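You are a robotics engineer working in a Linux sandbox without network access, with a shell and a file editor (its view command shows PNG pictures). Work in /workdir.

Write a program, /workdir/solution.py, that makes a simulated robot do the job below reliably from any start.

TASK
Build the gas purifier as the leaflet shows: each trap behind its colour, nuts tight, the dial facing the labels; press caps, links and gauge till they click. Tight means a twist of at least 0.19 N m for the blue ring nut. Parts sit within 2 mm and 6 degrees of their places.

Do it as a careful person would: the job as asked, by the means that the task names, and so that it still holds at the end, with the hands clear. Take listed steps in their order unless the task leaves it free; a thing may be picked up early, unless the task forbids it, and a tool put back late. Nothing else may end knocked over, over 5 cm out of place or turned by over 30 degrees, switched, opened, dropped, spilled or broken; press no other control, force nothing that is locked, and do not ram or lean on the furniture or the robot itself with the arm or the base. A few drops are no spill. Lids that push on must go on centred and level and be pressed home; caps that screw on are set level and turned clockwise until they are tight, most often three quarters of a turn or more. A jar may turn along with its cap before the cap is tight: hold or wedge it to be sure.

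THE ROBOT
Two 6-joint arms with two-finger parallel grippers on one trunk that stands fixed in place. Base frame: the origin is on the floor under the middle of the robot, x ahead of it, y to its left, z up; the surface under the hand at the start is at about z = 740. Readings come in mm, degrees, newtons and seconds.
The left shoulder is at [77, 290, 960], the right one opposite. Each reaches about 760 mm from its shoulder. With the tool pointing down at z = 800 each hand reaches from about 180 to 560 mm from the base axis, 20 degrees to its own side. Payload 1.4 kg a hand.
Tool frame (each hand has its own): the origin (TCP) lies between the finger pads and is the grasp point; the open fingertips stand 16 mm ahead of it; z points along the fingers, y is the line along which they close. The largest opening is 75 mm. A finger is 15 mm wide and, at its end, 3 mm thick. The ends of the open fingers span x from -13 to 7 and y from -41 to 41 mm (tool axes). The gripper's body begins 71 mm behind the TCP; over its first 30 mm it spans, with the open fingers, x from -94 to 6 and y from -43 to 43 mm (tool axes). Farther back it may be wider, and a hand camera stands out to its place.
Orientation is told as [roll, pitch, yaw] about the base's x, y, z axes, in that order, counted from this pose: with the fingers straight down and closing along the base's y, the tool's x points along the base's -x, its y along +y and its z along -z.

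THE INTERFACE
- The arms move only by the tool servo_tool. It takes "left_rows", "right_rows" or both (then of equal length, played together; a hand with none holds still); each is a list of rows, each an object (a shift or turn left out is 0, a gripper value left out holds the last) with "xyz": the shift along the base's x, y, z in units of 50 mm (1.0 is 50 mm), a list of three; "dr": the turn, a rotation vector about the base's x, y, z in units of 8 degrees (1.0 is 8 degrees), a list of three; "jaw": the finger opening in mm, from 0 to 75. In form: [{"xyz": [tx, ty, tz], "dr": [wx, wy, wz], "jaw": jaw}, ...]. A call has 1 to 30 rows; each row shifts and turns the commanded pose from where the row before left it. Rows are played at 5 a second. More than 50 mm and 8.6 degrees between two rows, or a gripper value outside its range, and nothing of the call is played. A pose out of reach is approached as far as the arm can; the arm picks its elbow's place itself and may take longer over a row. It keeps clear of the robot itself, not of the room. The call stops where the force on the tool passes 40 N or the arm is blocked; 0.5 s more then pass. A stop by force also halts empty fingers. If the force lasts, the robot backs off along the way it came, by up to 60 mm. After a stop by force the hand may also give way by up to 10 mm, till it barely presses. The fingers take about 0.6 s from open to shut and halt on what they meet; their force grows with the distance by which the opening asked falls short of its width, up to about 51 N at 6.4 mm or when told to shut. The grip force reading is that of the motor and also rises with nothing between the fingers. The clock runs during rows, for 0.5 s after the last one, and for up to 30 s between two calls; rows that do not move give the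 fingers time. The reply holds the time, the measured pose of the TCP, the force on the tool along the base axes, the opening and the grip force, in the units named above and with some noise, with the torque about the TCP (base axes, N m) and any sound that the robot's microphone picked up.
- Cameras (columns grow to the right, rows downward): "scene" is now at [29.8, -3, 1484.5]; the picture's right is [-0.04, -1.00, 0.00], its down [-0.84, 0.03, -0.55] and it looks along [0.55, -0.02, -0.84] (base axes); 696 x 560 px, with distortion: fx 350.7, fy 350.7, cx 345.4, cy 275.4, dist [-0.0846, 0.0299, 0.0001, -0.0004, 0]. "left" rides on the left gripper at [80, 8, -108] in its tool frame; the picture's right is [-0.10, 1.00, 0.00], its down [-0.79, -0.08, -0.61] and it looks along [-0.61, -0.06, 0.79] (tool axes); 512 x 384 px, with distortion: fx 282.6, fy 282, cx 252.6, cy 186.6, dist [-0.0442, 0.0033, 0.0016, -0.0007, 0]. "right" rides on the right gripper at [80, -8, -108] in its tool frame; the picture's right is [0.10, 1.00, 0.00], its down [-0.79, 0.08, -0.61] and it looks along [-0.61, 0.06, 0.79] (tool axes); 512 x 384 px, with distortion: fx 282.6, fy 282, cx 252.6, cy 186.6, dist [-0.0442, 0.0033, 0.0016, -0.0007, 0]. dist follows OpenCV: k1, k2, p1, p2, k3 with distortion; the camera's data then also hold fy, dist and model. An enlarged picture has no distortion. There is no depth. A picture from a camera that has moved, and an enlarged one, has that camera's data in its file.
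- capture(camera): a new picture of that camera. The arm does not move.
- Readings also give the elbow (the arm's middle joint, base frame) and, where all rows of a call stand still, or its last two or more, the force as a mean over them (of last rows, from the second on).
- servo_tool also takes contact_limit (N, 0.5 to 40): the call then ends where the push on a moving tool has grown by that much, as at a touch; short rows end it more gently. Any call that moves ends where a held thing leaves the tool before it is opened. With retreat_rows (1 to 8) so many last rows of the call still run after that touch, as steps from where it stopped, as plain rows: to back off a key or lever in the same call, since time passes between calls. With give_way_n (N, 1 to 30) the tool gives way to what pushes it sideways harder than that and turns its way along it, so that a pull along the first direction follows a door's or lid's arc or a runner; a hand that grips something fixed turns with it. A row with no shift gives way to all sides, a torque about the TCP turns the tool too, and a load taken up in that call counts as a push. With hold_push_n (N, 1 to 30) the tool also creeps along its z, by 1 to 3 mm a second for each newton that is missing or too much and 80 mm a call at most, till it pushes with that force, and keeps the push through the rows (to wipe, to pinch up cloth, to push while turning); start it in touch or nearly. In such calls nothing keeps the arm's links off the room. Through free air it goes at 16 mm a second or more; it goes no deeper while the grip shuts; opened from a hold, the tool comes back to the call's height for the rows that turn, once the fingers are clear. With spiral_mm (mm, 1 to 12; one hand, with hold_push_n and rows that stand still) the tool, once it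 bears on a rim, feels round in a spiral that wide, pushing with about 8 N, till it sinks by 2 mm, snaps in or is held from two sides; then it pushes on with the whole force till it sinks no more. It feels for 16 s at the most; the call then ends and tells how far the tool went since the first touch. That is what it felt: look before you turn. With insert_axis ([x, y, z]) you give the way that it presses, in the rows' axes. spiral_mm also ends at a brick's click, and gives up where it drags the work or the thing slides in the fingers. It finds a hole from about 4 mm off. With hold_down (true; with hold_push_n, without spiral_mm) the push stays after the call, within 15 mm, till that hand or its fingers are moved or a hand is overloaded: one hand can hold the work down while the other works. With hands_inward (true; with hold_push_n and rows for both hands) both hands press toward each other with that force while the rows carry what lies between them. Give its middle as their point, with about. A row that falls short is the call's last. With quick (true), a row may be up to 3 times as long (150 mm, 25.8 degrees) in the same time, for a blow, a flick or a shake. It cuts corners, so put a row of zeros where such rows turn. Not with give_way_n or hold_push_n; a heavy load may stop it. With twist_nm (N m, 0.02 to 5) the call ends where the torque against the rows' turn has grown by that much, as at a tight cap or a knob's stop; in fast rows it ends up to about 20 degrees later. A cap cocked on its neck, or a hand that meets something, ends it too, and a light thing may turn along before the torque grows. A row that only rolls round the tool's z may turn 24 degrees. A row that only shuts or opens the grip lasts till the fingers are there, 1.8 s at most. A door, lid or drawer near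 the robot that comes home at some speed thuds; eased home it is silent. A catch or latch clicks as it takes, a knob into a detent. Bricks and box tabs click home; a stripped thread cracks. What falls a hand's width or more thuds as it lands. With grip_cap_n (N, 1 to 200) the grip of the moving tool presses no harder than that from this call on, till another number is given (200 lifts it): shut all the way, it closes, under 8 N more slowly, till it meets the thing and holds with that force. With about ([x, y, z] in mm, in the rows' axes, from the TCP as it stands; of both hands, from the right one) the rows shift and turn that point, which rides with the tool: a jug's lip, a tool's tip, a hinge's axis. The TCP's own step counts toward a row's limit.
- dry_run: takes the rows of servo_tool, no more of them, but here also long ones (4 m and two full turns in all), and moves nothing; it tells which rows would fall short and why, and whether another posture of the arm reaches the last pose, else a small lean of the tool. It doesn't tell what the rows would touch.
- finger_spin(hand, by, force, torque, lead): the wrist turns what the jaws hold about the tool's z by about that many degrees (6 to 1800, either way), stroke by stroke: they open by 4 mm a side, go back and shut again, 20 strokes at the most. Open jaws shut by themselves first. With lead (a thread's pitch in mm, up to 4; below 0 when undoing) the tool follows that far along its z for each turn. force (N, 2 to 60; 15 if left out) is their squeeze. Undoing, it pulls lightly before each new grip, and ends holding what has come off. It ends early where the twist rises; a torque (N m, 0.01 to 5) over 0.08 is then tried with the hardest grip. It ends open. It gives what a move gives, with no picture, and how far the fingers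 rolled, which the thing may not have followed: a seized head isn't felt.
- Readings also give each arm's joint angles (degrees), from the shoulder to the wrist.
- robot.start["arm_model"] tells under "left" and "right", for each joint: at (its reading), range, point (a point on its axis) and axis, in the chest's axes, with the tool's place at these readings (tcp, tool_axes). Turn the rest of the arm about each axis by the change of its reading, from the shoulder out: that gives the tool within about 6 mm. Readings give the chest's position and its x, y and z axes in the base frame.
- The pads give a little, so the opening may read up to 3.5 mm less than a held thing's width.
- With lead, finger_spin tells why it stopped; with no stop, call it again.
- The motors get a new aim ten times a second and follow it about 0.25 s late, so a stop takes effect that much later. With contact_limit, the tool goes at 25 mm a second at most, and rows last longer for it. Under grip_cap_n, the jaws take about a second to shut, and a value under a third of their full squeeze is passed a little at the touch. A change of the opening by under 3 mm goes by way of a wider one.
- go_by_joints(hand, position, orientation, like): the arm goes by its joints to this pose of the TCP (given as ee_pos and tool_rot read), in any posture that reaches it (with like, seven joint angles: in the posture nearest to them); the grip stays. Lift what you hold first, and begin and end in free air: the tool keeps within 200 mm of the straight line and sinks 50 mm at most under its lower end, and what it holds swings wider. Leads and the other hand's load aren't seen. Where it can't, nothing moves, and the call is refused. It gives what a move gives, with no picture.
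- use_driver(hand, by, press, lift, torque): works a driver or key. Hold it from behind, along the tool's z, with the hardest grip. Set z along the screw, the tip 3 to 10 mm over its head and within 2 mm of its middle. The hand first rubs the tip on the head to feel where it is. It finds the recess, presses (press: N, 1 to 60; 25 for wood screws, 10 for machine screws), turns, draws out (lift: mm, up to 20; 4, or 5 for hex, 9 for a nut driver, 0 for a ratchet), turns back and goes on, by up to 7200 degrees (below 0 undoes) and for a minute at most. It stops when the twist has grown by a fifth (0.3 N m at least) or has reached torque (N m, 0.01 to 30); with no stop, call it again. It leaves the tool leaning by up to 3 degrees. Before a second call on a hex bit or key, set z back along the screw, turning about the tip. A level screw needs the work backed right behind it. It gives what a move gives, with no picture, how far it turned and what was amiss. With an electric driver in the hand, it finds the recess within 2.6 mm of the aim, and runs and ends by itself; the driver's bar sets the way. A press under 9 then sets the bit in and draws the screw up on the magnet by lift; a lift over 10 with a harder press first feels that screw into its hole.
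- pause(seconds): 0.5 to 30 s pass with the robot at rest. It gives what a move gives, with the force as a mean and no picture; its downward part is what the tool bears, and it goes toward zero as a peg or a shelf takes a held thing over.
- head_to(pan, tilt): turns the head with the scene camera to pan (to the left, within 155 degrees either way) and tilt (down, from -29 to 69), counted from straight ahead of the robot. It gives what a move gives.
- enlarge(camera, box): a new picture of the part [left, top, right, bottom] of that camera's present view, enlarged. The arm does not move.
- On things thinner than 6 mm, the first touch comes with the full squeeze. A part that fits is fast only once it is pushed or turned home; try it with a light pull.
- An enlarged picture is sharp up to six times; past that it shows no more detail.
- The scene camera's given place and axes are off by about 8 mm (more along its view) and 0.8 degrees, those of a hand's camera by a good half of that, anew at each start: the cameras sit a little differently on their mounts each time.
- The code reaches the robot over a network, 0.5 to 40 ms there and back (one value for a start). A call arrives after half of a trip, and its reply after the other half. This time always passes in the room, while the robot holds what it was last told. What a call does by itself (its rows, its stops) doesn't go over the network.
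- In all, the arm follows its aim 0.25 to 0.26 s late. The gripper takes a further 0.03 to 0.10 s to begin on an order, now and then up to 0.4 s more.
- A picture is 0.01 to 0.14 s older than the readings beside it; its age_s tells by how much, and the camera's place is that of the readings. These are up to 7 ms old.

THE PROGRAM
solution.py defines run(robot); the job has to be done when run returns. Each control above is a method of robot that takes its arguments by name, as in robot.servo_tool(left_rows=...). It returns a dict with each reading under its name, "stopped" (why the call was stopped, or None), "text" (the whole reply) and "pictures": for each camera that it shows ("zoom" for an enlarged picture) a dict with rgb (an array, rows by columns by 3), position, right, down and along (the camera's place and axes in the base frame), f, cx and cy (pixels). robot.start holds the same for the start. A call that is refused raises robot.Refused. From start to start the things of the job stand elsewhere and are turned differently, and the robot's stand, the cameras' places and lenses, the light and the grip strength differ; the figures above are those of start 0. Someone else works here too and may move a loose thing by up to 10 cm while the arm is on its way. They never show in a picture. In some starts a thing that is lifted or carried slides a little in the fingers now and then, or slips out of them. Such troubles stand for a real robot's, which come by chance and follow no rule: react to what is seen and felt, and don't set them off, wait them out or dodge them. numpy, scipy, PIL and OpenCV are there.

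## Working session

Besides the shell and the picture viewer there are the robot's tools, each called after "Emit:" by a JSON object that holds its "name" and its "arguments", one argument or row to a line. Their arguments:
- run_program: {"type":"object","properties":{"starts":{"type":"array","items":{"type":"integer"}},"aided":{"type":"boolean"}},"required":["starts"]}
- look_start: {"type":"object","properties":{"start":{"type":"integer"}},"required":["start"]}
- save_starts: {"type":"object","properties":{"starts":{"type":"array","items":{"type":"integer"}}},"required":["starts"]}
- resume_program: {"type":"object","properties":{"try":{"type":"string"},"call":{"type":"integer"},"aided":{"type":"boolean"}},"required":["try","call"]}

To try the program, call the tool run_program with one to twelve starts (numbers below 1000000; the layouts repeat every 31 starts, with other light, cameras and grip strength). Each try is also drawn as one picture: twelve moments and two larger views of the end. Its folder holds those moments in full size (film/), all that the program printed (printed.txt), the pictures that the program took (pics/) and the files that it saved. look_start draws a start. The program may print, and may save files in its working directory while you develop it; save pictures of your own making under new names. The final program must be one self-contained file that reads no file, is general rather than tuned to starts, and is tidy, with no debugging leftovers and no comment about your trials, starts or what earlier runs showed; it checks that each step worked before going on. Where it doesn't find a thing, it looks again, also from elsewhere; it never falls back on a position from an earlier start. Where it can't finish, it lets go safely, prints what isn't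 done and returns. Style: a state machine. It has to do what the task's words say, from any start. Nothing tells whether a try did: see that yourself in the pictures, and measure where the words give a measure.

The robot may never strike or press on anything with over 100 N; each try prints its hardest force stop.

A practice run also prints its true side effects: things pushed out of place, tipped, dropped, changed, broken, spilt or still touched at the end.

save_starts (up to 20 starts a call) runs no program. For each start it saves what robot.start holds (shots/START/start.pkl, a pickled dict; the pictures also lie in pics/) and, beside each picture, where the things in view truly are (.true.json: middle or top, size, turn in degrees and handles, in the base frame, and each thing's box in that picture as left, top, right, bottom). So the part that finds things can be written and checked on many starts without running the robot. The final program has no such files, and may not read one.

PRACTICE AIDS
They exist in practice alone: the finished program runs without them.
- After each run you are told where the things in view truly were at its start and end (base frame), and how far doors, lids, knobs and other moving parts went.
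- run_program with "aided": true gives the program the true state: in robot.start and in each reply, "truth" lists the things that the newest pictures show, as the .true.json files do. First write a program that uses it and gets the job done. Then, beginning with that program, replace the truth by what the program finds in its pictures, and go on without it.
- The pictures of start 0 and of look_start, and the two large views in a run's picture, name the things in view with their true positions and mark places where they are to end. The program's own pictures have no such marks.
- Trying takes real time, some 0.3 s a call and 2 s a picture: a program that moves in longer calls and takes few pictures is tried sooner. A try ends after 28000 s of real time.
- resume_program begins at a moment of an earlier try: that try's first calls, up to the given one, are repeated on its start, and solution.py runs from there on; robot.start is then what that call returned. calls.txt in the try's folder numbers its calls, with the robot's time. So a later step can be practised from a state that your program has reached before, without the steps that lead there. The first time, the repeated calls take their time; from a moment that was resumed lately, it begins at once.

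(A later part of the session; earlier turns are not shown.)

```bash
cd /workdir && cat src/80_builder.py
```

```text
# ---------------------------------------------------------------- the state machine

THREAD, NUT_TRAVEL, TIGHT = 1.5, 4.5, 0.5
MOST_SETBACKS, MOST_MOVES, MOST_DABS, MOST_STROKES = 12, 16, 20, 30


class State(Enum):
    SURVEY = auto()
    LOOK = auto()
    CALIBRATE = auto()
    CHOOSE = auto()
    INSPECT = auto()
    SEARCH = auto()
    APPROACH = auto()
    GRASP = auto()
    SLIDE = auto()
    RAKE = auto()
    CARRY = auto()
    SET_DOWN = auto()
    INSERT = auto()
    PRESS = auto()
    RELEASE = auto()
    CHECK = auto()
    TIGHTEN = auto()
    RECOVER = auto()
    FINISH = auto()
    END = auto()


DEEDS = {State.APPROACH: "take", State.GRASP: "take", State.CARRY: "fit", State.INSERT: "fit", State.PRESS: "fit",
         State.CHECK: "fit", State.TIGHTEN: "turn"}


def way_out(tool):
    """The direction nearest to straight up in which open fingers come off a thing."""
    return unit(EZ - tool[2, 1] * tool[:3, 1])


def round_about(thing, factor):
    return thing.middle + factor * (thing.corners - thing.middle)


class Hunch:
    """Where an opening may lie round its measured place; the doubt is greatest along the camera's line of sight."""
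    REACH, STEP = 4.5, 0.25

    def __init__(self, sight, scale):
        ticks = np.arange(-self.REACH, self.REACH + 0.01, self.STEP)
        self.spots, self.scale = np.stack(np.meshgrid(ticks, ticks), -1), scale
        spread = 0.75 ** 2 * np.eye(2) + (1.8 / scale) ** 2 * np.outer(sight[:2], sight[:2])
        self.chance = np.exp(-0.5 * np.sum(self.spots @ np.linalg.inv(spread) * self.spots, -1))

    def rule_out(self, spot):
        self.chance *= 1 - 0.8 * np.exp(-np.sum((self.spots - spot / self.scale) ** 2, -1))

    def best(self):
        return self.scale * self.spots.reshape(-1, 2)[cv2.GaussianBlur(self.chance, (0, 0), 0.8 / self.STEP).argmax()]


class Builder:
    """Builds the purifier. Each state is the method of its name, which returns the next state or raises a Setback."""

    def __init__(self, robot):
        self.link = Link(robot)
        self.arms = [Arm(self.link, side) for side in ("left", "right")]
        self.scene = Scene(self.link)
        self.planner = Planner(self.scene, self.arms)
        self.steps = leaflet()
        self.unsure, self.prepared, self.plate_goal = list(self.arms), False, None
        self.move, self.grip, self.likeness, self.bias = None, np.eye(4), 0.0, np.zeros(3)
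        self.setbacks, self.moves, self.stuck, self.trouble, self.inspected = 0, 0, 0, "", True

    def run(self, state=State.SURVEY):
        while state is not State.END:
            try:
                state = getattr(self, state.name.lower())()
            except (Setback, ValueError, IndexError, cv2.error) as setback:
                state = self.note(state, setback)

    def note(self, state, setback):
        """Counts a setback and makes the grasp that led to it dearer."""
        self.trouble, self.inspected = str(setback), state is State.INSPECT
        self.setbacks, self.stuck = self.setbacks + 1, self.stuck + 1 if state is State.RECOVER else 0
        if state in DEEDS:
            self.move.thing.examined = False
            self.planner.resent(self.move, DEEDS[state])
        return State.RECOVER if self.setbacks < 2 * MOST_SETBACKS else State.FINISH

    def pending(self):
        """The jobs of the leaflet's first unfinished step: one that is begun first, then the farthest."""
        jobs = next(filter(None, ([job for job in step if not job.done] for step in self.steps)), [])
        return sorted(jobs, key=lambda job: (not job.thing, -(self.scene.plate.pose @ job.seat)[0, 3]))

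    def accept(self, job, thing):
        """Counts a part as sitting at its seat."""
        job.thing = thing
        self.scene.fitted.append(thing)
        return State.LOOK if job.kind is NUT else self.complete(job)

    def complete(self, job):
        job.done, self.setbacks, self.moves = True, 0, 0
        self.planner.grudges, self.planner.shunned, self.scene.phantoms = {}, [], []
        return State.LOOK

    # ---- what is in the hand

    @property
    def load(self):
        """The held thing, at the pose that follows from the hand's."""
        thing = self.move.thing
        thing.pose = self.move.arm.tool @ self.grip
        return thing

    @property
    def bulk(self):
        """The held thing's corners in the tool's frame."""
        return carry(self.grip, self.move.thing.kind.corners)

    def hold(self, move):
        self.planner.carried, self.scene.held = move, [move.thing] if move else []
        if move:
            self.link.sounds.clear()

    def gripping(self):
        return -5 < self.move.arm.gap - self.move.thing.kind.widths[self.move.grasp] < 2 and self.move.arm.gap > 3

    def clicked(self):
        """Whether the held thing has been heard to click home, and not to pop out since."""
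        sounds = [sound for sound in self.link.sounds if any(word in sound for word in ("snap", "click", "pop"))]
        return bool(sounds) and "pop" not in sounds[-1]

    def see_load(self, anew=False):
        """Measures how the held thing sits in the fingers; anew, it may have slid down, or rolled on its rim."""
        thing, tool = self.load, self.move.arm.tool
        if not self.gripping():
            raise Setback(f"the {thing.kind.name} has slipped")
        view = self.move.arm.look(round_about(thing, 1.45 if anew else 1.3))
        guesses = [(thing.pose, (1.5, 0.3, 1.5), (1, 1.5, 0.3), 0)]
        if anew:
            rolls = range(-24, 25, 6) if thing.kind is GAUGE and self.move.arm.gap > 30 else [0]
            guesses = [(thing.pose @ about(DIAL, turn(roll * DEG * EY)), (2.5, 0.5, 2.5), (4, 4, 1.5),
                        0.012 * np.sqrt(abs(roll))) for roll in rolls]
            guesses += [(shift(-slip * way_out(tool)) @ thing.pose, (5, 0.5, 6), (4, 15, 3), 0.07)
                        for slip in np.arange(0, 0.7 * thing.kind.middle[2], 8)]
        found = []
        for T, mm, degrees, handicap in guesses:
            fit = self.scene.locate(view, Thing(thing.kind, T), carry(tool, 9 * EZ), belief(mm, degrees, tool[:3, :3]))
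            found.append(((fit.score - 0.2 - handicap) * fit.count, fit.score, fit.motion @ T))
        _, score, T = max(found, key=lambda entry: entry[0])
        if not anew and score < 0.75 * self.likeness:
            return self.see_load(anew=True)
        if anew:
            self.likeness = score
        if score > 0.25:
            self.grip = inverse(tool) @ T
        return score > 0.25

    def find_goal(self):
        """Learns where the hand is from what its camera sees round the held thing's goal."""
        scene, arm, job = self.scene, self.move.arm, self.move.job
        on_plate = job and arm.sees(arm.tool, carry(scene.plate.pose, PLATE.shape.points)) > 0.15
        landmarks = scene.landmarks(*scene.loose, *scene.boards) if on_plate else scene.landmarks()
        if not arm.fix(landmarks, [self.load.body]) and on_plate:
            raise Setback("the plate is not where it was")

    def miss(self):
        """By how much the held thing is off its goal, as the hand's camera sees it: a shift and a turn."""
        self.see_load()
        self.find_goal()
        return screw_of(self.load.pose @ inverse(self.move.goal), self.move.goal[:3, 3])

    def tool_for(self, height):
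        """The tool's pose that brings the held thing to a height above its goal, as straight as the joints allow."""
        arm, goal = self.move.arm, shift(self.bias + height * EZ) @ self.move.goal
        askew = turn_of((self.move.thing.kind.grasps[self.move.grasp] @ self.grip)[:3, :3])
        for share in np.linspace(0, 1, 6):
            left = np.r_[share * askew[:2], askew[2] * (1 if self.move.thing.kind.round else share)]
            T = goal @ pose(turn(left)) @ inverse(self.grip)
            if leeway(arm.joints_for(T)) > DEG:
                break
        return T

    def hover(self, height):
        """Brings the held thing to a height above its goal and learns what the arm misses that by."""
        self.move.arm.run_up(self.tool_for(height))
        miss = self.miss() - height * np.eye(6)[2]
        if miss[2] > 8 or norm(miss[:2]) > 14:
            raise Setback(f"the {self.load.kind.name} does not get to its place")
        self.bias -= 0.7 * np.clip(miss[:3], -4, 4)
        return miss

    def altitude(self):
        """How far the held thing's lowest point is above where it will rest."""
        return self.load.corners[:, 2].min() - carry(self.move.goal, self.load.kind.corners)[:, 2].min()

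    def touch_down(self):
        """Lowers the held thing till it bears on the table."""
        arm = self.move.arm
        for deeper in (9, 12, 16):
            if arm.reading("ft_force")[2] < 8:
                arm.run_up(self.tool_for(7), deeper)
                self.miss()
            if self.altitude() < (8 if arm.reading("ft_force")[2] > 1.5 else 2):
                arm.relax()
                return True
        return False

    def poise(self):
        """Brings a thing that is to stand on its pins level and just over the table, so that it drops straight."""
        for slack in (1, 1, 1.2, 1.4, 1.7, 2, 20):
            lean, push = norm(self.hover(1.2)[3:5]), self.move.arm.reading("ft_force")[2]
            if lean < 0.8 * DEG * slack and push < 1.3 * slack and self.altitude() < min(2.2 * slack, 5):
                return True
            self.bias[2] += 0.3 * np.clip(push - 1, 0, 5)
        return False

    def push(self, force, axis):
        """Presses the held thing down with a force, and turns it about its foot to stand along an axis."""
        arm, T = self.move.arm, self.load.pose
        path = [arm.joints_for(shift(0, 0, -1) @ about(carry(T, 5 * EZ), swing(T[:3, 2], axis)) @ arm.tool)] * 3
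        arm.follow(path, arm.loads(path, -force * EZ, carry(self.grip, 5 * EZ)), rest=1)

    def let_go(self, spare, height):
        arm, tool = self.move.arm, self.move.arm.tool
        arm.open(arm.gap + 1 + spare)
        self.hold(None)
        arm.glide(shift(12 * way_out(tool)) @ tool, 6)
        arm.rise(height - 12)

    def nearest_arm(self, point):
        return min(self.arms, key=lambda arm: norm(arm.root - point))

    def view_from(self, arm, point, distance, elevation, aside):
        """Turns a hand's camera on a point, from as near to the given distance and direction as it can."""
        azimuth, room = heading(point - arm.root) + aside * arm.sign * DEG, self.scene.room()
        self.arms[arm is self.arms[0]].park(room)
        axes = leaning_hand(azimuth, (70 - elevation) * DEG)
        sight = turn(azimuth * EZ) @ turn(elevation * DEG * EY) @ EX
        for extra in range(0, 200, 20):
            T = shift(point - distance * sight + extra * EZ - carry(axes, arm.mount[:3, 3])) @ axes
            q = np.clip(arm.joints_for(T), LOWEST + 5 * DEG, HIGHEST - 5 * DEG)
            if clearance(arm.balls(q, arm.gap), room.floors + room.solids) > 35:
                break
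        arm.travel(room, q)
        arm.play((), rest=1)
        return arm.fix(self.scene.landmarks())

    # ---- states

    def survey(self):
        for arm in self.arms:
            arm.sweep([arm.home])
        self.scene.survey()
        return State.LOOK

    def look(self):
        scene, carried = self.scene, self.planner.carried
        if carried:
            carried.arm.travel(scene.room(), carried.arm.above(carried.tool, 130), self.bulk)
        for arm in () if carried else self.arms:
            arm.park(scene.room())
        before = scene.plate.corners
        scene.update(carried.arm.screens() if carried else ())
        if norm(scene.plate.corners - before, axis=1).max() > 20:
            self.prepared, self.plate_goal = len(scene.fitted) > 3, None
        for tower in zip(*self.steps[1:4]):
            if tower[0].done and not tower[-1].done and not scene.still_there(scene.view, copy(tower[0].thing)):
                for job in tower:
                    scene.fitted = [thing for thing in scene.fitted if thing is not job.thing]
                    job.thing, job.done, job.turned = None, False, 0.0
                raise Setback(f"the {tower[0].kind.name} has left its socket")
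        return State.CALIBRATE if self.unsure and not carried else State.CHOOSE

    def calibrate(self):
        """Learns where an arm's hand truly is, from views of the plate and of the board on its side."""
        arm, plate = self.unsure[0], self.scene.plate
        board = min(self.scene.boards + [plate], key=lambda thing: norm(thing.middle - arm.root))
        arm.forget()
        arm.open(WIDEST)
        swerve = 12 * np.sin(2.0 * self.setbacks)
        fingers, found = arm.find_fingers(), []
        for thing, *where in ((plate, 340, 62, 0), (board, 300, 66, 20), (board, 280, 42, -25), (plate, 270, 45, -25),
                              (plate, 260, 55, 30)):
            found.append(self.view_from(arm, thing.middle, *np.add(where, (0, 0, swerve))))
            fingers = fingers or arm.find_fingers()
        if not (fingers and sum(map(bool, found)) >= 4):
            raise Setback(f"the {arm.side} hand's camera does not find the plate")
        self.unsure.remove(arm)
        arm.park(self.scene.room())
        return State.CALIBRATE if self.unsure else State.CHOOSE

    def choose(self):
        planner, jobs = self.planner, self.pending()
        self.moves += 1
        spent = self.setbacks >= MOST_SETBACKS or self.moves > MOST_MOVES + self.setbacks
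        if planner.carried:
            thing = planner.carried.thing
            move = planner.fit(jobs[0]) if thing.kind is jobs[0].kind and self.prepared and not spent else None
            move = move or planner.aside(thing, [])
            if not move:
                raise Setback(f"no place for the {thing.kind.name} is in reach")
            self.move = move
            return State.CARRY
        if not jobs or spent:
            return State.FINISH
        if not self.inspected and any(job.kind in self.scene.missing() for job in jobs):
            return State.INSPECT
        move = None if self.prepared else self.preparation()
        for job in jobs:
            if job.thing and not move:
                move = planner.tighten(job)
            move = move or (None if job.thing else planner.fit(job))
        if not move and any(job.kind in self.scene.missing() for job in jobs):
            return State.SEARCH
        move = move or planner.unblock(jobs[0])
        if not move:
            self.prepared, self.plate_goal = False, None
            raise Setback(f"no hand can get at the {jobs[0].kind.name}")
        self.move, move.arm.aim = move, None
        return State.TIGHTEN if move.stroke else State.APPROACH

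    def preparation(self):
        """Slides the plate into easy reach and off parts that it shuts in, and brings out those that it would."""
        if self.plate_goal is None:
            self.plate_goal = self.planner.plate_goal()
< truncated lines 328-340 >
...        perched = Thing(job.kind, shift(0, 0, job.entry) @ seated.pose)
                view = arm.look(np.vstack([round_about(seated, 1.8), round_about(perched, 1.8)]))
                thing = best_of([scene.leaning([scene.view, view], copy(guess)) for guess in (seated, perched)])[0]
                if thing.merit > 0.27:
                    if not job.clicks and job.sits(norm(thing.middle - seated.middle), tilt(thing.pose)):
                        return self.accept(job, seated)
                    thing.examined = True
                    scene.loose.append(thing)
        return State.LOOK

    def search(self):
        """Looks for missing parts with the hands' cameras: where the head's picture hints at one, then all round."""
        scene, count = self.scene, len(self.scene.loose)
        wanted = [job.kind for job in self.pending()]
        for thing, aside in product([thing for thing in scene.suspects if thing.kind in wanted][:2], (-25, 25)):
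            arm, thing = self.nearest_arm(thing.middle), copy(thing)
            scene.loose.append(thing)
            self.view_from(arm, thing.middle, 220, 68, aside)
            scene.reconsider(arm.look(round_about(thing, 2), 1.4), thing)
            if thing.merit > 0.22 and scene.plausible(thing):
                thing.examined = True
                return State.LOOK
            scene.loose.remove(thing)
        for arm in self.arms:
            places = [scene.plate.middle + (x, 60 * arm.sign, 0) for x in (80, -60)]
            for place, aside in product(places + [(x, 380 * arm.sign, TABLE) for x in (450, 650)], (-30, 30)):
                view = self.view_from(arm, np.array(place), 260, 58, aside)
                scene.search(view or arm.look())
                scene.loose[count:] = [thing for thing in scene.loose[count:] if scene.still_there(scene.view, thing)]
                if len(scene.loose) > count:
                    return State.LOOK
        raise Setback("not found: " + ", ".join(kind.name for kind in scene.missing()))

    def approach(self):
        """Brings the open hand over a thing and measures it from there."""
        scene, move = self.scene, self.move
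        arm, thing, kind = move.arm, move.thing, move.thing.kind
        height = 40 + max(thing.corners[:, 2].max() - move.tool[2, 3] - 10, 0)
        height, spare = (110, PLACE_SPARE + 2) if kind in HANDLES and scene.fitted else (height, PICK_SPARE)
        arm.open(kind.widths[move.grasp] + spare)
        arm.travel(scene.room(), arm.above(move.tool, height))
        arm.play((), rest=1)
        wide, before = arm.fix(scene.landmarks()), thing.pose
        if kind in HANDLES:
            if not wide:
                raise Setback("the plate is not where it was")
            return State.GRASP
        plain = thing.upright and thing.merit > 0.4 and kind is not GAUGE and not self.setbacks
        doubtful, thing.examined = not (thing.examined or plain), True
        if doubtful:
            scene.reconsider(arm.look(round_about(thing, 2), 1.4), thing)
        view = arm.look(round_about(thing, 1.5))
        if doubtful and kind in (SLEEVE, *TRAPS):
            scene.find_flange(view, thing)
        change = screw_of(thing.pose @ inverse(before), thing.middle) / np.repeat([6, 8 * DEG], 3)
        if thing.merit > 0.2 and norm(change) > 1:
            return State.LOOK
        lean = 0.3 if thing.lean < 2 * DEG else 2.5
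        prior = belief((3, 3, 1.2), (lean, lean, 5)) + kind.round * belief(1e3, (1e3, 1e3, 0.1), thing.pose[:3, :3])
        fit = scene.locate(view, thing, thing.middle, prior)
        hidden = fit.count < 30
        if fit.score < 0.25 and not hidden:
            scene.loose.remove(thing)
            scene.phantoms.append(Thing(kind, before))
            raise Setback(f"the {kind.name} is not where it was")
        thing.pose = before if hidden else fit.motion @ thing.pose
        move.tool = thing.pose @ inverse(before) @ move.tool
        return State.RAKE if move.rakes else State.GRASP

    def grasp(self):
        move = self.move
        arm, thing = move.arm, move.thing
        if abs(move.tool[2, 1]) > 0.2:
            arm.glide(shift(18 * way_out(move.tool)) @ move.tool, 10)
        arm.glide(move.tool, 10, rest=1)
        landed = inverse(arm.tool) @ move.tool
        arm.shut()
        arm.play((), rest=0 if self.gripping() else 3)
        if not self.gripping():
            raise Setback(f"the fingers missed the {thing.kind.name}")
        self.grip = shift(landed[0, 3], 0, landed[2, 3]) @ inverse(thing.kind.grasps[move.grasp])
        if thing.kind in HANDLES:
            return State.SLIDE
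        height = self.planner.lift(thing)
        self.scene.loose.remove(thing)
        self.hold(move)
        arm.rise(height)
        return State.CARRY

    def slide(self):
        """Drags the plate by its middle socket, or by the nut on it, which is then tightened once more."""
        arm = self.move.arm
        goal = self.move.goal @ inverse(self.scene.plate.pose) @ arm.tool
        for force in (8, 9, 10, 11, 12, 13):
            way = goal[:3, 3] - arm.tool[:3, 3]
            if norm(way) < 8:
                break
            path = arm.line(goal, 4)
            arm.follow(path, arm.loads(path, force * unit(way), 13 * EZ), rest=1)
        arm.relax()
        self.let_go(PLACE_SPARE + 2, 110 if self.scene.fitted else 45)
        self.plate_goal = None
        for job in sum(self.steps, []):
            job.done = job.done and not (job.kind is NUT and job.seat[0, 3] == 0)
        return State.LOOK

    def rake(self):
        """Lays the shut fingers on a far thing and draws it nearer."""
        move, arm = self.move, self.move.arm
        way = (move.goal - move.thing.pose)[:3, 3] * (1, 1, 0)
        arm.open(0)
        arm.glide(move.tool, 9, rest=1)
        path = arm.line(shift(way) @ move.tool, 4, move.tool)
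        path = np.vstack([path[[0, 0, 0]], path])
        arm.follow(path, arm.loads(path, unit(way) - 4 * EZ, TIP * EZ), rest=1)
        arm.rise(60)
        return State.LOOK

    def carry(self):
        """Brings the held thing over its goal; one that sits badly in the fingers has to be taken anew."""
        move, room = self.move, self.scene.room()
        arm, job, self.bias = move.arm, move.job, np.zeros(3)
        self.hold(move)
        arm.travel(room, arm.above(self.tool_for(job.entry if job else 0), HOVER), self.bulk)
        arm.play((), rest=1)
        seen = self.see_load(anew=True)
        self.find_goal()
        if job:
            T = self.tool_for(job.release)
            free = clearance(arm.balls(arm.joints_for(T), arm.gap), room.solids)
            askew = inverse(move.goal) @ T @ self.grip
            askew = tilt(askew) if job.kind.round else norm(turn_of(askew[:3, :3]))
            if not seen or askew > 4.5 * DEG or free < (0.5 if job.kind is SEAL else -2):
                move.job = None
                raise Setback(f"the {job.kind.name} sits badly in the fingers")
        return State.INSERT if job else State.SET_DOWN

    def set_down(self):
        """Sets the thing on the table and lets it go; should that be needed again, it is done another way."""
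        arm, thing, goal = self.move.arm, self.move.thing, self.move.goal
        self.planner.resent(self.move, "put")
        self.planner.shunned.append(drum(10, -50, 50, shift(goal[:3, 3])))
        self.hover(7)
        if not (self.poise() if Thing(thing.kind, goal).on_pins else self.touch_down()):
            raise Setback(f"the {thing.kind.name} does not get down to the table")
        T = self.load.pose
        self.let_go(PICK_SPARE + 6, 45 + max(thing.corners[:, 2].max() - arm.tool[2, 3] - 10, 0))
        thing.pose, thing.examined = shift(*(T - goal)[:2, 3], 0) @ goal, False
        self.scene.loose.append(thing)
        return State.LOOK

    def insert(self):
        """Dabs the part at its seat, correcting what the camera sees it miss by, till it goes in."""
        arm, job = self.move.arm, self.move.job
        sight = unit(self.load.middle - (arm.tool @ arm.mount)[:3, 3])
        hunch = Hunch(sight, 1 if job.kind in (SEAL, LINK, GAUGE) else 1.7)
        deeper, force = (8, 3.5) if job.clicks else (7 + job.entry - job.caught, 0)
        self.hover(job.entry + 4)
        for dab in range(MOST_DABS):
            aim = hunch.best()
            arm.run_up(shift(*aim, 0) @ self.tool_for(job.entry + 4), deeper, force, carry(self.grip, 5 * EZ))
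            miss = self.miss()
            if job.clicks and self.clicked():
                return State.PRESS if norm(miss[3:5]) > 1.8 * DEG else State.RELEASE
            if norm(miss[:2]) < (3.5 if miss[2] < job.caught else 0.6 + 0.05 * dab if miss[2] < job.drop else 0):
                break
            hunch.rule_out(miss[:2])
            self.bias[:2] -= 0.5 * np.clip(miss[:2] - aim, -4, 4)
        else:
            raise Setback(f"the {job.kind.name} does not go in")
        if job.caught - job.release > 8:
            arm.glide(self.tool_for(job.release), 6, rest=1)
        return State.PRESS if job.clicks else State.RELEASE

    def press(self):
        """Presses ever harder till the part clicks; one that jams is rocked a little."""
        for i, force in enumerate((3, 5, 7, 9, 10, 11, 12, 13, 15, 17)):
            self.push(force, EZ + (i > 2) * 2 * DEG * turn(2.4 * i * EZ) @ EX)
            if self.clicked():
                return State.RELEASE
            self.see_load()
        raise Setback(f"the {self.move.job.kind.name} does not click")

    def release(self):
        arm, job, spare = self.move.arm, self.move.job, PLACE_SPARE + 2
        arm.relax()
        if job.clicks:
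            if not self.clicked():
                raise Setback(f"the {job.kind.name} has popped out")
            spare = arm.widest(self.scene.room(), arm.gap + spare) - arm.gap
        self.let_go(spare, 40)
        return State.CHECK

    def check(self):
        """Looks whether the part that was let go sits at its seat."""
        scene, move = self.scene, self.move
        arm, job, thing = move.arm, move.job, move.thing
        thing.pose = move.goal
        arm.play((), rest=1)
        arm.fix(scene.landmarks(*scene.loose, *scene.boards), [thing.body])
        if job.clicks and not self.clicked():
            scene.loose.append(thing)
            raise Setback(f"the {job.kind.name} has popped out")
        fit = scene.locate(arm.look(round_about(thing, 1.5)), thing, move.goal[:3, 3],
                           belief((0.3, 0.3, 3), (3, 3, 0.1 if job.kind.round else 3)))
        off = screw_of(fit.motion, move.goal[:3, 3])
        if not (job.clicks or fit.score > 0.2 and job.sits(off[2], norm(off[3:]))):
            raise Setback(f"the {job.kind.name} does not sit at its seat")
        return self.accept(job, thing)

    def tighten(self):
        """Turns a nut clockwise, stroke by stroke, till it resists at the beginning of a stroke."""
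        scene, move = self.scene, self.move
        arm, job, nut = move.arm, move.job, move.thing
        opening, landmarks = NUT.widths[move.grasp] + PLACE_SPARE + 2, scene.landmarks(nut, *scene.loose, *scene.boards)

        def tool(angle):
            return shift(0, 0, nut.pose[2, 3] - move.goal[2, 3]) @ about(nut.middle, turn(-angle * EZ)) @ move.tool

        def swing_round(begin, end):
            turns = np.abs(arm.joints_for(tool(end)) - arm.joints_for(tool(begin)))
            angles = np.linspace(begin, end, int(max(abs(end - begin) / 7, *turns[:4] / 5) / DEG) + 2)[1:]
            arm.follow(arm.joints_for(np.array([tool(angle) for angle in angles])), rest=int(end < begin))

        angle = move.stroke / 2
        arm.open(opening)
        arm.travel(scene.room(), arm.above(tool(angle), 110))
        for height in (30, 0):
            if not arm.fix(landmarks, [nut.body]) and not height:
                raise Setback("the plate is not where it was")
            arm.glide(shift(0, 0, height) @ tool(angle), 10, rest=1)
        resisted, strokes = 0, 0
        while resisted < 2 and strokes < MOST_STROKES:
            if job.turned > 2 * np.pi * (NUT_TRAVEL / THREAD + 2 + self.setbacks):
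                raise Setback("the nut does not get tight")
            swing_round(angle, 0)
            arm.open(0)
            if not self.gripping():
                raise Setback("the fingers missed the nut")
            angle, twist = 0.0, 0.0
            while angle < move.stroke and twist < TIGHT:
                step = min((4 if twist > TIGHT / 2 or resisted else 10) * DEG, move.stroke - angle + 1e-9)
                swing_round(angle, angle + step)
                angle, twist = angle + step, arm.reading("moment")[2]
            job.turned += max(angle - 5 * DEG, DEG)
            resisted, strokes = resisted + 1 if twist >= TIGHT else 0, strokes + 1
            nut.pose[2, 3] = TABLE + job.seat[2, 3] - min(THREAD * job.turned / (2 * np.pi), NUT_TRAVEL)
            arm.follow([arm.q] * (3 if resisted else 1), jaw=opening)
        swing_round(angle, move.stroke / 2)
        arm.rise(110)
        if resisted < 2:
            return State.LOOK
        if job.turned < 2 * np.pi * (NUT_TRAVEL / THREAD - 1 - self.setbacks):
            raise Setback("the nut resists too early")
        return self.complete(job)

    def recover(self):
        """Takes the strain off the arms, lets go of what is not carried, and backs away upward."""
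        if not self.scene.furniture and not self.scene.loose and not self.scene.fitted:
            return State.SURVEY if self.setbacks < 3 else State.FINISH
        if self.planner.carried and self.move.job and self.move.job.clicks and self.clicked():
            return State.RELEASE
        for arm in self.arms:
            if norm(arm.q - arm.home) > 8 * DEG:
                arm.take_aim()
                if self.planner.carried and not self.gripping():
                    self.hold(None)
                if not self.planner.carried and not arm.jaw:
                    arm.open(max(arm.gap, self.move.thing.kind.widths[self.move.grasp]) + PLACE_SPARE)
                level = TABLE + (230 if self.planner.carried else 150)
                arm.rise(np.clip(level - arm.tool[2, 3], 10, 130), min(25 * self.stuck, 75))
        return State.LOOK

    def finish(self):
        """Leaves the hands empty and clear, and tells what is not done."""
        try:
            if self.planner.carried:
                self.move.arm.lower()
                self.let_go(PICK_SPARE, 60)
            for arm in self.arms if self.scene.plate else ():
                arm.park(self.scene.room())
        except Setback as setback:
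            print(f"The hands could not be taken clear: {setback}.")
        left = [job.kind.name for step in self.steps for job in step if not job.done]
        print(f"Not done: {', '.join(left)}. Last trouble: {self.trouble}." if left else "The purifier is built.")
        return State.END


def run(robot):
    cv2.setNumThreads(1)
    Builder(robot).run()
```

```bash
cd /workdir && cat src/70_planner.py && sed -n 322,345p src/80_builder.py && cat src/55_plan.py
```

```text
# ---------------------------------------------------------------- choosing what to do

HOVER, PICK_SPARE, PLACE_SPARE, RAKE = 22.0, 16.0, 10.0, 70.0
REGRASP, WOBBLY, EASY = 1.5, 1.0, 3.7


@dataclass(eq=False)
class Job:
    """A place on the plate to fill. Heights count from the seat: where the part enters, where it is caught,
    where it is let go, and from where it finds its way alone if it is well centred."""
    kind: Kind
    seat: np.ndarray
    entry: float
    caught: float
    release: float = 0.0
    drop: float = 0.0
    thing: Thing = None
    done: bool = False
    turned: float = 0.0

    @property
    def clicks(self):
        return self.kind in (CAP, LINK, GAUGE)

    def sits(self, distance, lean):
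        """Whether a part that is seen so far off its seat counts as seated; a seal shows little in its socket."""
        return max(distance / 4, lean / (7 * DEG)) < (1.7 if self.kind is SEAL else 1)


def leaflet():
    """The steps of the leaflet in their order, each with its jobs."""
    def on_sockets(kinds, z, *heights):
        return [Job(kind, shift(*socket, z), *heights) for kind, socket in zip(kinds, SOCKETS)]

    return [on_sockets([SEAL] * 3, 28, 10, 8.7, 8.7, 11.5),
            on_sockets(TRAPS, 33, 6, 3),
            on_sockets([SLEEVE] * 3, 38, 85, 80, 2),
            on_sockets([NUT] * 3, 32, 82, 76, 20),
            on_sockets([CAP] * 3, 119, 9, 5),
            [Job(LINK, shift(x, PORTS[0][1], 22), 10, 6) for x in (-42, 42)],
            [Job(GAUGE, shift(*PORTS[0], 22), 10, 6)]]


@dataclass
class Move:
    """An arm takes a thing with a grasp and brings it to a goal: its job's seat, or a free place if there is no job.

    With a stroke, it turns the thing at its goal instead, by that angle at a time; if it rakes, it does not grasp."""
    cost: float
    arm: Arm
    thing: Thing
    grasp: int
    tool: np.ndarray
    goal: np.ndarray
    job: Job
    stroke: float = 0.0
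    rakes: bool = False


def cheapest(options):
    return min((option for option in options if option and option.cost < np.inf), key=lambda option: option.cost,
               default=None)


class Planner:
    def __init__(self, scene, arms):
        self.scene, self.arms = scene, arms
        self.grudges, self.shunned, self.carried = {}, [], None

    def grudge(self, kind, deed):
        """Extra costs, by arm and grasp, of what has been tried in vain."""
        return self.grudges.setdefault((kind, deed), np.zeros((len(self.arms), len(kind.grasps))))

    def resent(self, move, deed):
        self.grudge(move.thing.kind, deed)[self.arms.index(move.arm), move.grasp] += 0.6

    def holds(self, room, kind, T, rise, spare):
        costs, tools = zip(*(room.holds(arm, kind, T, rise, spare) for arm in self.arms))
        return np.array(costs), np.array(tools)

    def seatings(self, room, job, plate):
        """The cost of fitting a part with each arm and grasp, and the part's pose at its seat."""
        up = shift(0, 0, job.release)
        costs, tools = self.holds(room, job.kind, up @ plate @ job.seat, job.entry + HOVER - job.release, PLACE_SPARE)
        marks, hovering = carry(plate, PLATE.shape.points[::12]), shift(0, 0, job.entry - job.release) @ tools
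        costs += [2 * np.maximum(1 - arm.sees(T, marks) / 0.2, 0) for arm, T in zip(self.arms, hovering)]
        return costs + self.grudge(job.kind, "fit"), inverse(up) @ tools @ np.linalg.inv(job.kind.grasps)

    def lift(self, thing):
        """How far a thing has to rise to come free of all round it."""
        heights = np.arange(35, 125, 10)
        balls = np.c_[thing.corners, np.zeros(len(thing.corners))] + np.outer(heights, np.r_[EZ, 0])[:, None]
        under = [solid for other in self.scene.fitted if norm((other.middle - thing.middle)[:2]) < 15
                 for solid in other.solids]
        return heights[np.argmax(clearance(balls, under) > 15)]

    def picks(self, thing, room=None):
        """The cost of taking a thing with each arm and grasp, and the tool's pose for it.

        The hand may stay a little high, and a narrow grasp may come askew, since it draws the thing straight."""
        if self.carried:
            costs = np.full((len(self.arms), len(thing.kind.grasps)), np.inf)
            if thing is self.carried.thing:
                costs[self.arms.index(self.carried.arm), self.carried.grasp] = 0
            return costs, np.broadcast_to(self.carried.tool, costs.shape + (4, 4))
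        kind, room, rise = thing.kind, room or self.scene.room(thing), self.lift(thing) + 10
        liberties = [(np.eye(4), 0.0), (shift(0, 0, 2), 1.0)]
        for angle in () if kind.round else (-26, -13, 13, 26):
            extra = np.where(kind.widths < 25, abs(angle) / 8, np.inf)
            liberties.append((about(thing.middle, turn(angle * DEG * EZ)), extra))
        costs, tools = map(np.array, zip(*(self.holds(room, kind, motion @ thing.pose, rise, PICK_SPARE)
                                           for motion, _ in liberties)))
        costs = np.array([cost + extra for cost, (_, extra) in zip(costs, liberties)])
        best = costs.argmin(0), *np.indices(costs.shape[1:])
        return costs[best] + self.grudge(kind, "take"), tools[best]

    def tighten(self, job, room=None, plate=None):
        """The best way to turn a nut at its seat."""
        room, plate = room or self.scene.room(job.thing), self.scene.plate.pose if plate is None else plate
        count, step, T = 72, 5 * DEG, shift(0, 0, -3) @ plate @ job.seat
        tools = np.array([shift(T[:3, 3]) @ spin(EZ, -i * step) for i in range(count)])[:, None] @ NUT.grasps
        options = []
        for arm, grudge in zip(self.arms, self.grudge(NUT, "turn")):
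            worst = costs = room.costs(arm, tools, NUT.widths + PLACE_SPARE, 10) + grudge
            for length in range(1, 19):
                worst = np.maximum(worst, np.roll(costs, -length, 0))
                first, grasp = np.unravel_index(worst.argmin(), worst.shape)
                cost = worst.min() + 3 * np.log(18 / length)
                options.append(Move(cost, arm, job.thing, grasp, tools[first, grasp], T, job, length * step))
        return cheapest(option for option in options if option.stroke > 12 * DEG)

    def free_places(self, kind, posture, solids, each):
        """Poses in which a thing can be set down with room round it, near the middle and near each arm."""
        scene, core = self.scene, carry(posture, kind.core)
        spots = grid(480, 20) + (400, 0, TABLE)
        cores = spots[:, None] + (core - core[1]) * (1, 1, 0)
        cores = cores[(scene.inside_table(cores).min(1) > kind.girth + 30) & (spots[:, 0] < 680)]
        rim = cores[:, :, None] + grid(kind.girth + 6, kind.girth + 6)
        rim = scene.floor(rim.reshape(-1, 3)).reshape(len(cores), -1)
        cores[..., 2] = rim[:, :1]
        room = clearance(np.insert(cores + 15 * EZ, 3, kind.girth, 2), solids)
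        good = (np.ptp(rim, axis=1) == 0) & (room > 14)
        spots, cramped = cores[good, 1], 4 * (40 - room[good])
        poses = []
        for wish in [(400, 0), (400, 250), (400, -250), (400, 0)] * each * bool(len(spots)):
            spot = spots[np.argmin(norm(spots[:, :2] - wish, axis=1) + cramped)]
            cramped = cramped + 500 * (norm(spots - spot, axis=1) < 70)
            poses.append(shift(spot - np.r_[core[1, :2], carry(posture, kind.corners)[:, 2].min()]) @ posture)
        return poses

    def props(self, solids):
        """Poses in which a link lies with its bow on a board's edge: no hand gets it upright from flat."""
        posture = spin(EX, LINK_PROPPED * DEG)
        posture = shift(0, 33, -carry(posture, LINK.corners)[:, 2].min()) @ posture
        edges = [board.pose @ spin(EZ, side * np.pi / 2) @ shift(0, board.solids[0][2 - side % 2] - 0.7, 0)
                 for board in self.scene.boards for side in range(4)]
        poses = [edge @ shift(along, 0, 0) @ posture for edge in edges for along in (-80, -27, 27, 80)]
        return [T for T in poses if self.scene.inside_table(T[:3, 3]) > 30
                and clearance(np.insert(carry(T, LINK.core), 3, LINK.girth, 1), solids) > 14]

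    def stopovers(self, thing, rests, fence=(), each=2):
        """The costs of setting a thing down at free places with each arm and grasp, and its poses there."""
        kind, room, up = thing.kind, self.scene.room(thing), shift(0, 0, 1.5)
        solids = [*room.solids, *fence, *self.shunned]
        postures = [spin(EZ, angle * DEG) @ rest for rest in rests
                    for angle in range(0, 1 if kind.round and abs(rest[2, 2]) > 0.99 else 360, 45)]
        poses = [T for posture in postures for T in self.free_places(kind, posture, solids, each)]
        poses = poses + (self.props(solids) if kind is LINK and len(rests) > 1 else []) or [up]
        costs, tools = map(np.array, zip(*(self.holds(room, kind, up @ T, 45, PICK_SPARE + 4) for T in poses)))
        grudge = self.grudge(kind, "put")
        costs[[Thing(kind, T).on_pins for T in poses]] += WOBBLY * np.where(kind.widths > 30, 4, 1) + 3 * grudge
        return costs + grudge, inverse(up) @ tools @ np.linalg.inv(kind.grasps)

    def move(self, thing, picks, costs, goals, job):
        """The cheapest move, given the costs and goals by place, arm and grasp."""
        total = picks[0] + costs
        place, arm, grasp = np.unravel_index(total.argmin(), total.shape)
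        return Move(total.min(), self.arms[arm], thing, grasp, picks[1][arm, grasp], goals[place, arm, grasp], job)

    def fit(self, job):
        """The next move toward a job: straight to its seat, or to a place where the part is taken anew."""
        scene, options = self.scene, []
        for thing in [self.carried.thing] if self.carried else scene.loose:
            if thing.kind is job.kind:
                picks, (costs, goals) = self.picks(thing), self.seatings(scene.room(thing), job, scene.plate.pose)
                options.append((self.move(thing, picks, 3 * costs[None], goals[None], job), picks, 3 * costs))
        best = cheapest(option[0] for option in options if not self.carried or self.carried.job)
        for rests, each in (job.kind.rests[:1], 2), (job.kind.rests, 1):
            for direct, picks, onward in sorted(options, key=lambda option: option[1][0].min()):
                if picks[0].min() + onward.min() + REGRASP + 1 < (best.cost if best else np.inf):
                    costs, goals = self.stopovers(direct.thing, rests, each=each)
                    for _ in range(4):
                        via = costs + (costs + onward).min((1, 2), keepdims=True) + REGRASP
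                        onward = np.minimum(onward, via.min(0))
                    best = cheapest([best, self.move(direct.thing, picks, via, goals, None)])
            if best and best.thing.upright and not self.carried:
                break
        return best

    def aside(self, thing, fence):
        """A move that takes a thing out of fenced-off solids."""
        rests = thing.kind.rests[:1 if thing.upright else None]
        return cheapest([self.move(thing, self.picks(thing), *self.stopovers(thing, rests, fence, 1), None)])

    def unblock(self, job):
        """A move that takes away what keeps the hands from a job's seat or from its part, or draws the part near."""
        scene = self.scene
        wanted = [thing for thing in scene.loose if thing.kind is job.kind
                  and self.picks(thing, scene.room(*scene.loose))[0].min() < np.inf]
        blocked = [thing.middle for thing in wanted]
        if self.seatings(scene.room(), job, scene.plate.pose)[0].min() == np.inf or job.thing:
            blocked, wanted = [(scene.plate.pose @ job.seat)[:3, 3]], []
        for spot in blocked:
            for thing in sorted(scene.loose, key=lambda thing: norm(thing.middle - spot) - thing.kind.radius):
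                if 1 < norm(thing.middle - spot) < 170:
                    move = self.aside(thing, [drum(170, -200, 200, shift(spot))])
                    if move:
                        return move
        return cheapest(self.rake(thing, scene.room(thing), scene.room(*scene.loose), range(-150, 181, 30))
                        for thing in scene.loose if thing.kind is job.kind and self.picks(thing)[0].min() == np.inf)

    def rake(self, thing, room, fixed, bearings):
        """A move that draws a low thing past what is fixed, at one of some bearings from the way to an arm."""
        kind, options = thing.kind, []
        for arm, bearing in product(self.arms, np.radians(bearings)) if thing.middle[2] < TABLE + 40 else ():
            way = turn(bearing * EZ) @ unit((arm.root - thing.middle) * (1, 1, 0))
            cores = carry(thing.pose, kind.core) + np.linspace(0, RAKE, 6)[:, None, None] * way
            free = clearance(np.insert(cores, 3, 0, 2), fixed.solids, kind.middle[2])
            distance = norm(thing.middle - arm.root)
            if distance < REACH and free.min() > free[0] - 3 and self.scene.inside_table(cores[-1]).min() > 40:
                options.append(self.raking(room, arm, thing, way, abs(bearing) + distance / 25))
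        return cheapest(options)

    def raking(self, room, arm, thing, way, cost):
        """A move that draws a thing in a direction, with the shut fingers as far behind its middle as they get."""
        goal = shift(RAKE * way) @ thing.pose
        hands = [leaning_hand(heading(thing.middle - arm.root) + swerve * DEG, pitch * DEG, roll * DEG)
                 for pitch, roll, swerve in product((10, 25, 40, *range(50, 67, 2)), (-90, 90, 0), (0, -15, 15))]
        hands = np.array([hand @ shift(-1, 3 * np.sign(hand[2, 1]), -TIP) for hand in hands])
        for behind in np.linspace(1.35, -0.45, 10):
            tip = thing.middle - behind * np.max((thing.middle - thing.corners) @ way) * way
            tip[2] = tip[2] + 6 if behind > 1.3 else thing.corners[:, 2].max()
            q = arm.joints_for(np.array([shift(tip + length * way) @ hands for length in np.linspace(0, RAKE, 4)]))
            free = clearance(arm.balls(q, np.zeros(len(hands))), room.floors + room.solids)
            for hand in hands[((leeway(q) > 2 * DEG) & (free > 1)).all(0)]:
                cost += min(self.picks(Thing(thing.kind, goal), room)[0].min(), 20) - 3 * behind
                return Move(cost, arm, thing, 0, shift(tip) @ hand, goal, None, rakes=True)
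        return None

    def bare_room(self, *solids):
        return Room(self.scene.room().floors, [*self.scene.furniture, *solids])

    def room_ahead(self, plate, kind, seat=None):
        """The room without loose parts once the purifier on a plate is built up to a kind, but for one seat."""
        solids = Thing(PLATE, plate).solids
        for step in leaflet():
            solids += [solid for job in step if not np.array_equal(job.seat, seat)
                       for solid in Thing(job.kind, plate @ job.seat).solids]
            if any(job.kind is kind for job in step):
                break
        return self.bare_room(*solids)

    def shut_in(self, plate, things):
        """Those of the things that a hand could take, or else rake, but for the plate at a pose and all on it."""
        scene, bare = self.scene, self.bare_room()
        built = self.bare_room(*(solid for part in [scene.plate, *scene.fitted]
                                 for solid in Thing(part.kind, plate @ inverse(scene.plate.pose) @ part.pose).solids))

        def access(thing, room):
            return 2 if self.picks(thing, room)[0].min() < np.inf else bool(self.rake(thing, room, room, [0]))

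        return [thing for thing in things if (now := access(thing, built)) < 2 and now < access(thing, bare)]

    def hardship(self, plate, limit):
        """The cost of the hardest job with the plate at a pose; the count ends once it passes the limit."""
        worst = 0.0
        for job in reversed(sum(leaflet(), [])):
            if job.kind in (NUT, LINK, GAUGE) and worst < limit:
                room = self.room_ahead(plate, job.kind, job.seat)
                worst = max(worst, (1.6 if job.clicks else 1) * self.seatings(room, job, plate)[0].min())
                if job.kind is NUT:
                    strokes = self.tighten(job, room, plate)
                    worst = max(worst, strokes.cost / 2 if strokes else np.inf)
        return worst

    def plate_goal(self):
        """The nearest pose to which the plate can slide so that every job is in easy reach; None if it may stay."""
        scene, plate = self.scene, self.scene.plate
        shut_in = self.shut_in(plate.pose, scene.loose)
        least, goal = np.inf if shut_in else self.hardship(plate.pose, 99), None
        rim = np.vstack([np.linspace(a, b, 12) for a, b in pairwise(rectangle(0, 0, 135, 68, 4)[[0, 1, 2, 3, 0]])]
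                        + [rectangle(0, -30, 151, 7, 12)])
        fixed, ways = scene.furniture + [board.solids[0] for board in scene.boards], []
        for step in grid(150, 30) if least > 1.2 * EASY else ():
            for angle in np.radians([0, -15, 15, -30, 30]) if step[0] <= 0 else ():
                end = screw(np.r_[step, 0, 0, angle], plate.middle) @ plate.pose
                balls = np.insert(carry_all(self.slide(end)[1:], rim).reshape(-1, 3), 3, 0, 1)
                if (abs(angle) * 170 < norm(step) and clearance(balls, fixed) > 4
                        and scene.inside_table(carry(end, rim)).min() > 10):
                    crowd = sum(clearance(balls, thing.solids) < 20 for thing in scene.loose)
                    ways.append((norm(step) + 150 * abs(angle) + 40 * crowd, end))
        for _, end in sorted(ways, key=lambda way: way[0]):
            if least > EASY and not self.shut_in(end, shut_in) and self.haul(end):
                hardship = self.hardship(end, min(least, 99))
                if hardship < least - 0.2:
                    least, goal = hardship, end
        return goal

    def slide(self, goal):
        """The plate's poses on its way to a goal."""
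        plate = self.scene.plate
        step = screw_of(goal @ inverse(plate.pose), plate.middle)
        return np.array([screw(share * step, plate.middle) @ plate.pose for share in np.linspace(0, 1, 6)])

    def haul(self, goal):
        """The move that slides the plate to a goal by its middle socket, or by the nut on that."""
        scene, plate = self.scene, self.scene.plate
        handle = Thing(SOCKET, plate.pose @ shift(*SOCKETS[1], 0))
        for thing in scene.fitted:
            if thing.kind is NUT and norm(thing.middle - handle.middle) < 30:
                handle = Thing(FITTED_NUT, thing.pose)
        on_plate = Room(plate.solids[:1], sum((thing.solids for thing in scene.fitted), plate.solids[1:]))
        room, kind = scene.room(plate, *scene.fitted), handle.kind
        tools, options = handle.pose @ kind.turns[:, None] @ kind.grasps, []
        for arm in self.arms:
            costs = on_plate.costs(arm, tools, kind.widths + (PLACE_SPARE if scene.fitted else PICK_SPARE), 45)
            able = costs < np.inf
            costs[able] += np.max([room.costs(arm, T @ inverse(plate.pose) @ tools[able], WIDEST, 45)
                                   for T in self.slide(goal)], 0)
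            best = np.unravel_index(costs.argmin(), costs.shape)
            options.append(Move(costs[best], arm, handle, best[1], tools[best], goal, None))
        return cheapest(options)

    def drag(self, goal):
        """The next move toward sliding the plate: first what is in its way is taken aside."""
        fence = [slab(175, 95, 0, 150, T) for T in self.slide(goal)]
        for thing in sorted(self.scene.loose, key=lambda thing: norm(thing.middle - self.scene.plate.middle)):
            move = clearance(np.insert(thing.corners, 3, 0, 1), fence) < 0 and self.aside(thing, fence)
            if move:
                return move
        return self.haul(goal)

    def fetch_early(self):
        """A move that brings out a part which the purifier would later stand in the way of."""
        scene = self.scene
        for thing in scene.loose:
            later = self.picks(thing, self.room_ahead(scene.plate.pose, thing.kind))[0].min()
            if later > 5 and later > self.picks(thing)[0].min() + 1:
                move = self.aside(thing, [slab(175, 105, 0, 150, scene.plate.pose)])
                if move:
                    return move
        return None
        return State.TIGHTEN if move.stroke else State.APPROACH

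    def preparation(self):
        """Slides the plate into easy reach and off parts that it shuts in, and brings out those that it would."""
        if self.plate_goal is None:
            self.plate_goal = self.planner.plate_goal()
        move = (self.plate_goal is not None and self.planner.drag(self.plate_goal)) or self.planner.fetch_early()
        self.prepared = not move or self.moves > MOST_MOVES - 5
        return move

    def inspect(self):
        """Looks whether a lost part has landed at or on one of its seats."""
        scene, self.inspected = self.scene, True
        for job in self.pending():
            if job.kind in scene.missing() and not job.thing:
                seated = Thing(job.kind, scene.plate.pose @ job.seat)
                arm = self.nearest_arm(scene.plate.middle)
                self.view_from(arm, seated.middle + job.entry / 2 * EZ, 230, 55, 0)
                perched = Thing(job.kind, shift(0, 0, job.entry) @ seated.pose)
                view = arm.look(np.vstack([round_about(seated, 1.8), round_about(perched, 1.8)]))
                thing = best_of([scene.leaning([scene.view, view], copy(guess)) for guess in (seated, perched)])[0]
                if thing.merit > 0.27:
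                    if not job.clicks and job.sits(norm(thing.middle - seated.middle), tilt(thing.pose)):
                        return self.accept(job, seated)


# ---------------------------------------------------------------- keeping clear

def clearance(balls, solids, enough=40.0):
    """The least distance between each set of balls (x, y, z, radius) and the solids."""
    flat = balls.reshape(-1, 4).astype(np.float32)
    least = np.full(len(flat), enough, np.float32)
    low, high = flat[:, :3] - flat[:, 3:] - enough, flat[:, :3] + flat[:, 3:] + enough
    all_low, all_high = low.min(0, initial=np.inf), high.max(0, initial=-np.inf)
    for T, half_x, half_y, rounding, half_z in solids:
        span = np.abs(T[:3, :3]) @ (half_x + rounding, half_y + rounding, half_z)
        first, last = T[:3, 3] - span, T[:3, 3] + span
        if (first > all_high).any() or (last < all_low).any():
            continue
        near = np.flatnonzero((low[:, 2] < last[2]) & (low[:, 0] < last[0]) & (high[:, 0] > first[0])
                              & (low[:, 1] < last[1]) & (high[:, 1] > first[1]))
        x, y, z = (np.abs(carry(inverse(T), flat[near, :3])) - (half_x, half_y, half_z)).T
        gap = off_corner(off_corner(x, y) - rounding, z)
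        least[near] = np.minimum(least[near], gap - flat[near, 3])
    return least.reshape(balls.shape[:-1]).min(-1, initial=enough)


class Room:
    """What a hand has to keep clear of: floors, which it may come close to, and all other solids."""

    def __init__(self, floors, solids):
        self.floors, self.solids = floors, solids

    def costs(self, arm, tools, gaps, rise):
        """How awkward each tool pose is, with the way straight up from it; infinite where it can't be taken."""
        levels = np.linspace(0, rise, 2 + int(rise / 60))
        q = arm.joints_for(np.array([shift(0, 0, level) @ tools for level in levels]))
        slack = leeway(q).min(0)
        costs = np.full(slack.shape, np.inf)
        able = (slack > 2 * DEG) & (np.abs(tools[..., 2, 1]) < 0.6)
        q, slack, tools = q[:, able], slack[able], tools[able]
        balls = arm.balls(q, np.broadcast_to(gaps, able.shape)[able])
        above, beside = clearance(balls[0], self.floors, 2), clearance(balls, self.solids, 14).min(0)
        costs[able] = (np.where((above > -1) & (beside > 0.5), 0, np.inf) + 3 * (1 - beside / 14) ** 2
                       + (np.arccos(np.clip(-tools[:, 2, 2], -1, 1)) / (40 * DEG)) ** 2
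                       + 2 * np.maximum(1 - slack / (14 * DEG), 0) ** 2 + 3 * tools[:, 2, 1] ** 2
                       + 0.3 * q[0, :, 4] ** 2 + 0.1 * q[0, :, 5] ** 2)
        return costs

    def holds(self, arm, kind, T, rise, spare):
        """For each grasp, the least cost of holding a thing at a pose, and the tool's pose for it."""
        tools = T @ kind.turns[:, None] @ kind.grasps
        costs = self.costs(arm, tools, np.minimum(kind.widths + spare, WIDEST), rise) + kind.costs
        able = costs < np.inf
        shares = np.linspace(0.25, 0.85, 7)[:, None]
        sight = np.hstack([carry_all(tools[able], shares * HAND_EYE) + shares * z * EZ for z in (10, 45)])
        costs[able] += 6 * (clearance(np.insert(sight, 3, 0, 2), self.solids, 10) < 5)
        best = costs.argmin(0), np.arange(costs.shape[1])
        return costs[best], tools[best]
```

```bash
cd /workdir && ./mk 'STOP=lambda b:b.setbacks>10' && time python3 dev/f2.py 2>&1 | cut -c1-200 | tail -50
```

```text
0 h3.4: Elink 12s
1 h3.5: 10s
2 h3.7: sleL2>2_ sleL8>8(2) gauR49>48~ 16s
3 hinf: Acap DRAGl [-90.   0.   0.] h3.4 16s
4 h3.4: 13s
5 h3.3: sleL38>38(12) 10s
6 h3.5: greL20>18_ greL16>16(1) linR37>36~ 17s
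7 h3.5: sleL20>20_ sleR8>8(2) 14s
8 h3.4: 9s
9 h3.7: 13s
10 h6.1: Acap Acap Acap Alink DRAGr [-60.  30.   0.] h3.5 14s
11 h3.5: sleL2>2_ sleR8>8(2) gauR17>0~ 18s
12 h3.5: gauR31>31~ 12s
13 h3.4: 10s
14 h3.4: 10s
15 h3.4: oraL18>20_ oraL8>8(0) sleL20>20_ sleL16>16(3) 14s
16 h3.6: gauR44>44~ 12s
17 h3.4: sleL44>44(12) gauR38>38~ 10s
18 h3.6: Alink Agauge DRAGr [-60.  30.   0.] h3.6 sleR74>74~ capR48>28_ URAKEcapR58>135~ capL24>24(3) linR18>12_ 18s
19 h3.4: 10s
20 h3.6: 11s
21 hinf: Aorange trap Alink Anut DRAGl [-60.  -0.   0.] h3.5 16s
22 h3.5: linL47>48~ gauL16>16~ 16s
23 h3.4: Elink sleL34>58~ sleL62>62~ 14s
24 hinf: Alink DRAGr [ -0.   -60.     0.26] h4.0 sleL49>49(14) nutL49>48(14) capR49>48(11) linR56>56~ gauR44>44~ gauL0>0~ gauL44>44(7) 19s
25 h3.4: sleL44>44(12) 9s
26 h3.4: Egauge sleL2>2_ 16s
27 h3.6: sleL49>48(14) sleL2>2_ capR42>36_ capL0>0_ capL46>44(7) gauR54>54~ 14s
28 h3.1: sleL2>2_ sleR8>8(2) 13s
29 hinf: DRAGl [-60. -60.   0.] h3.6 linR24>31_ linR12>12_ linR34>44(11) gauR44>44~ 26s
30 h3.5: 10s
real	3m36.491s
user	6m54.886s
sys	0m5.592s
```

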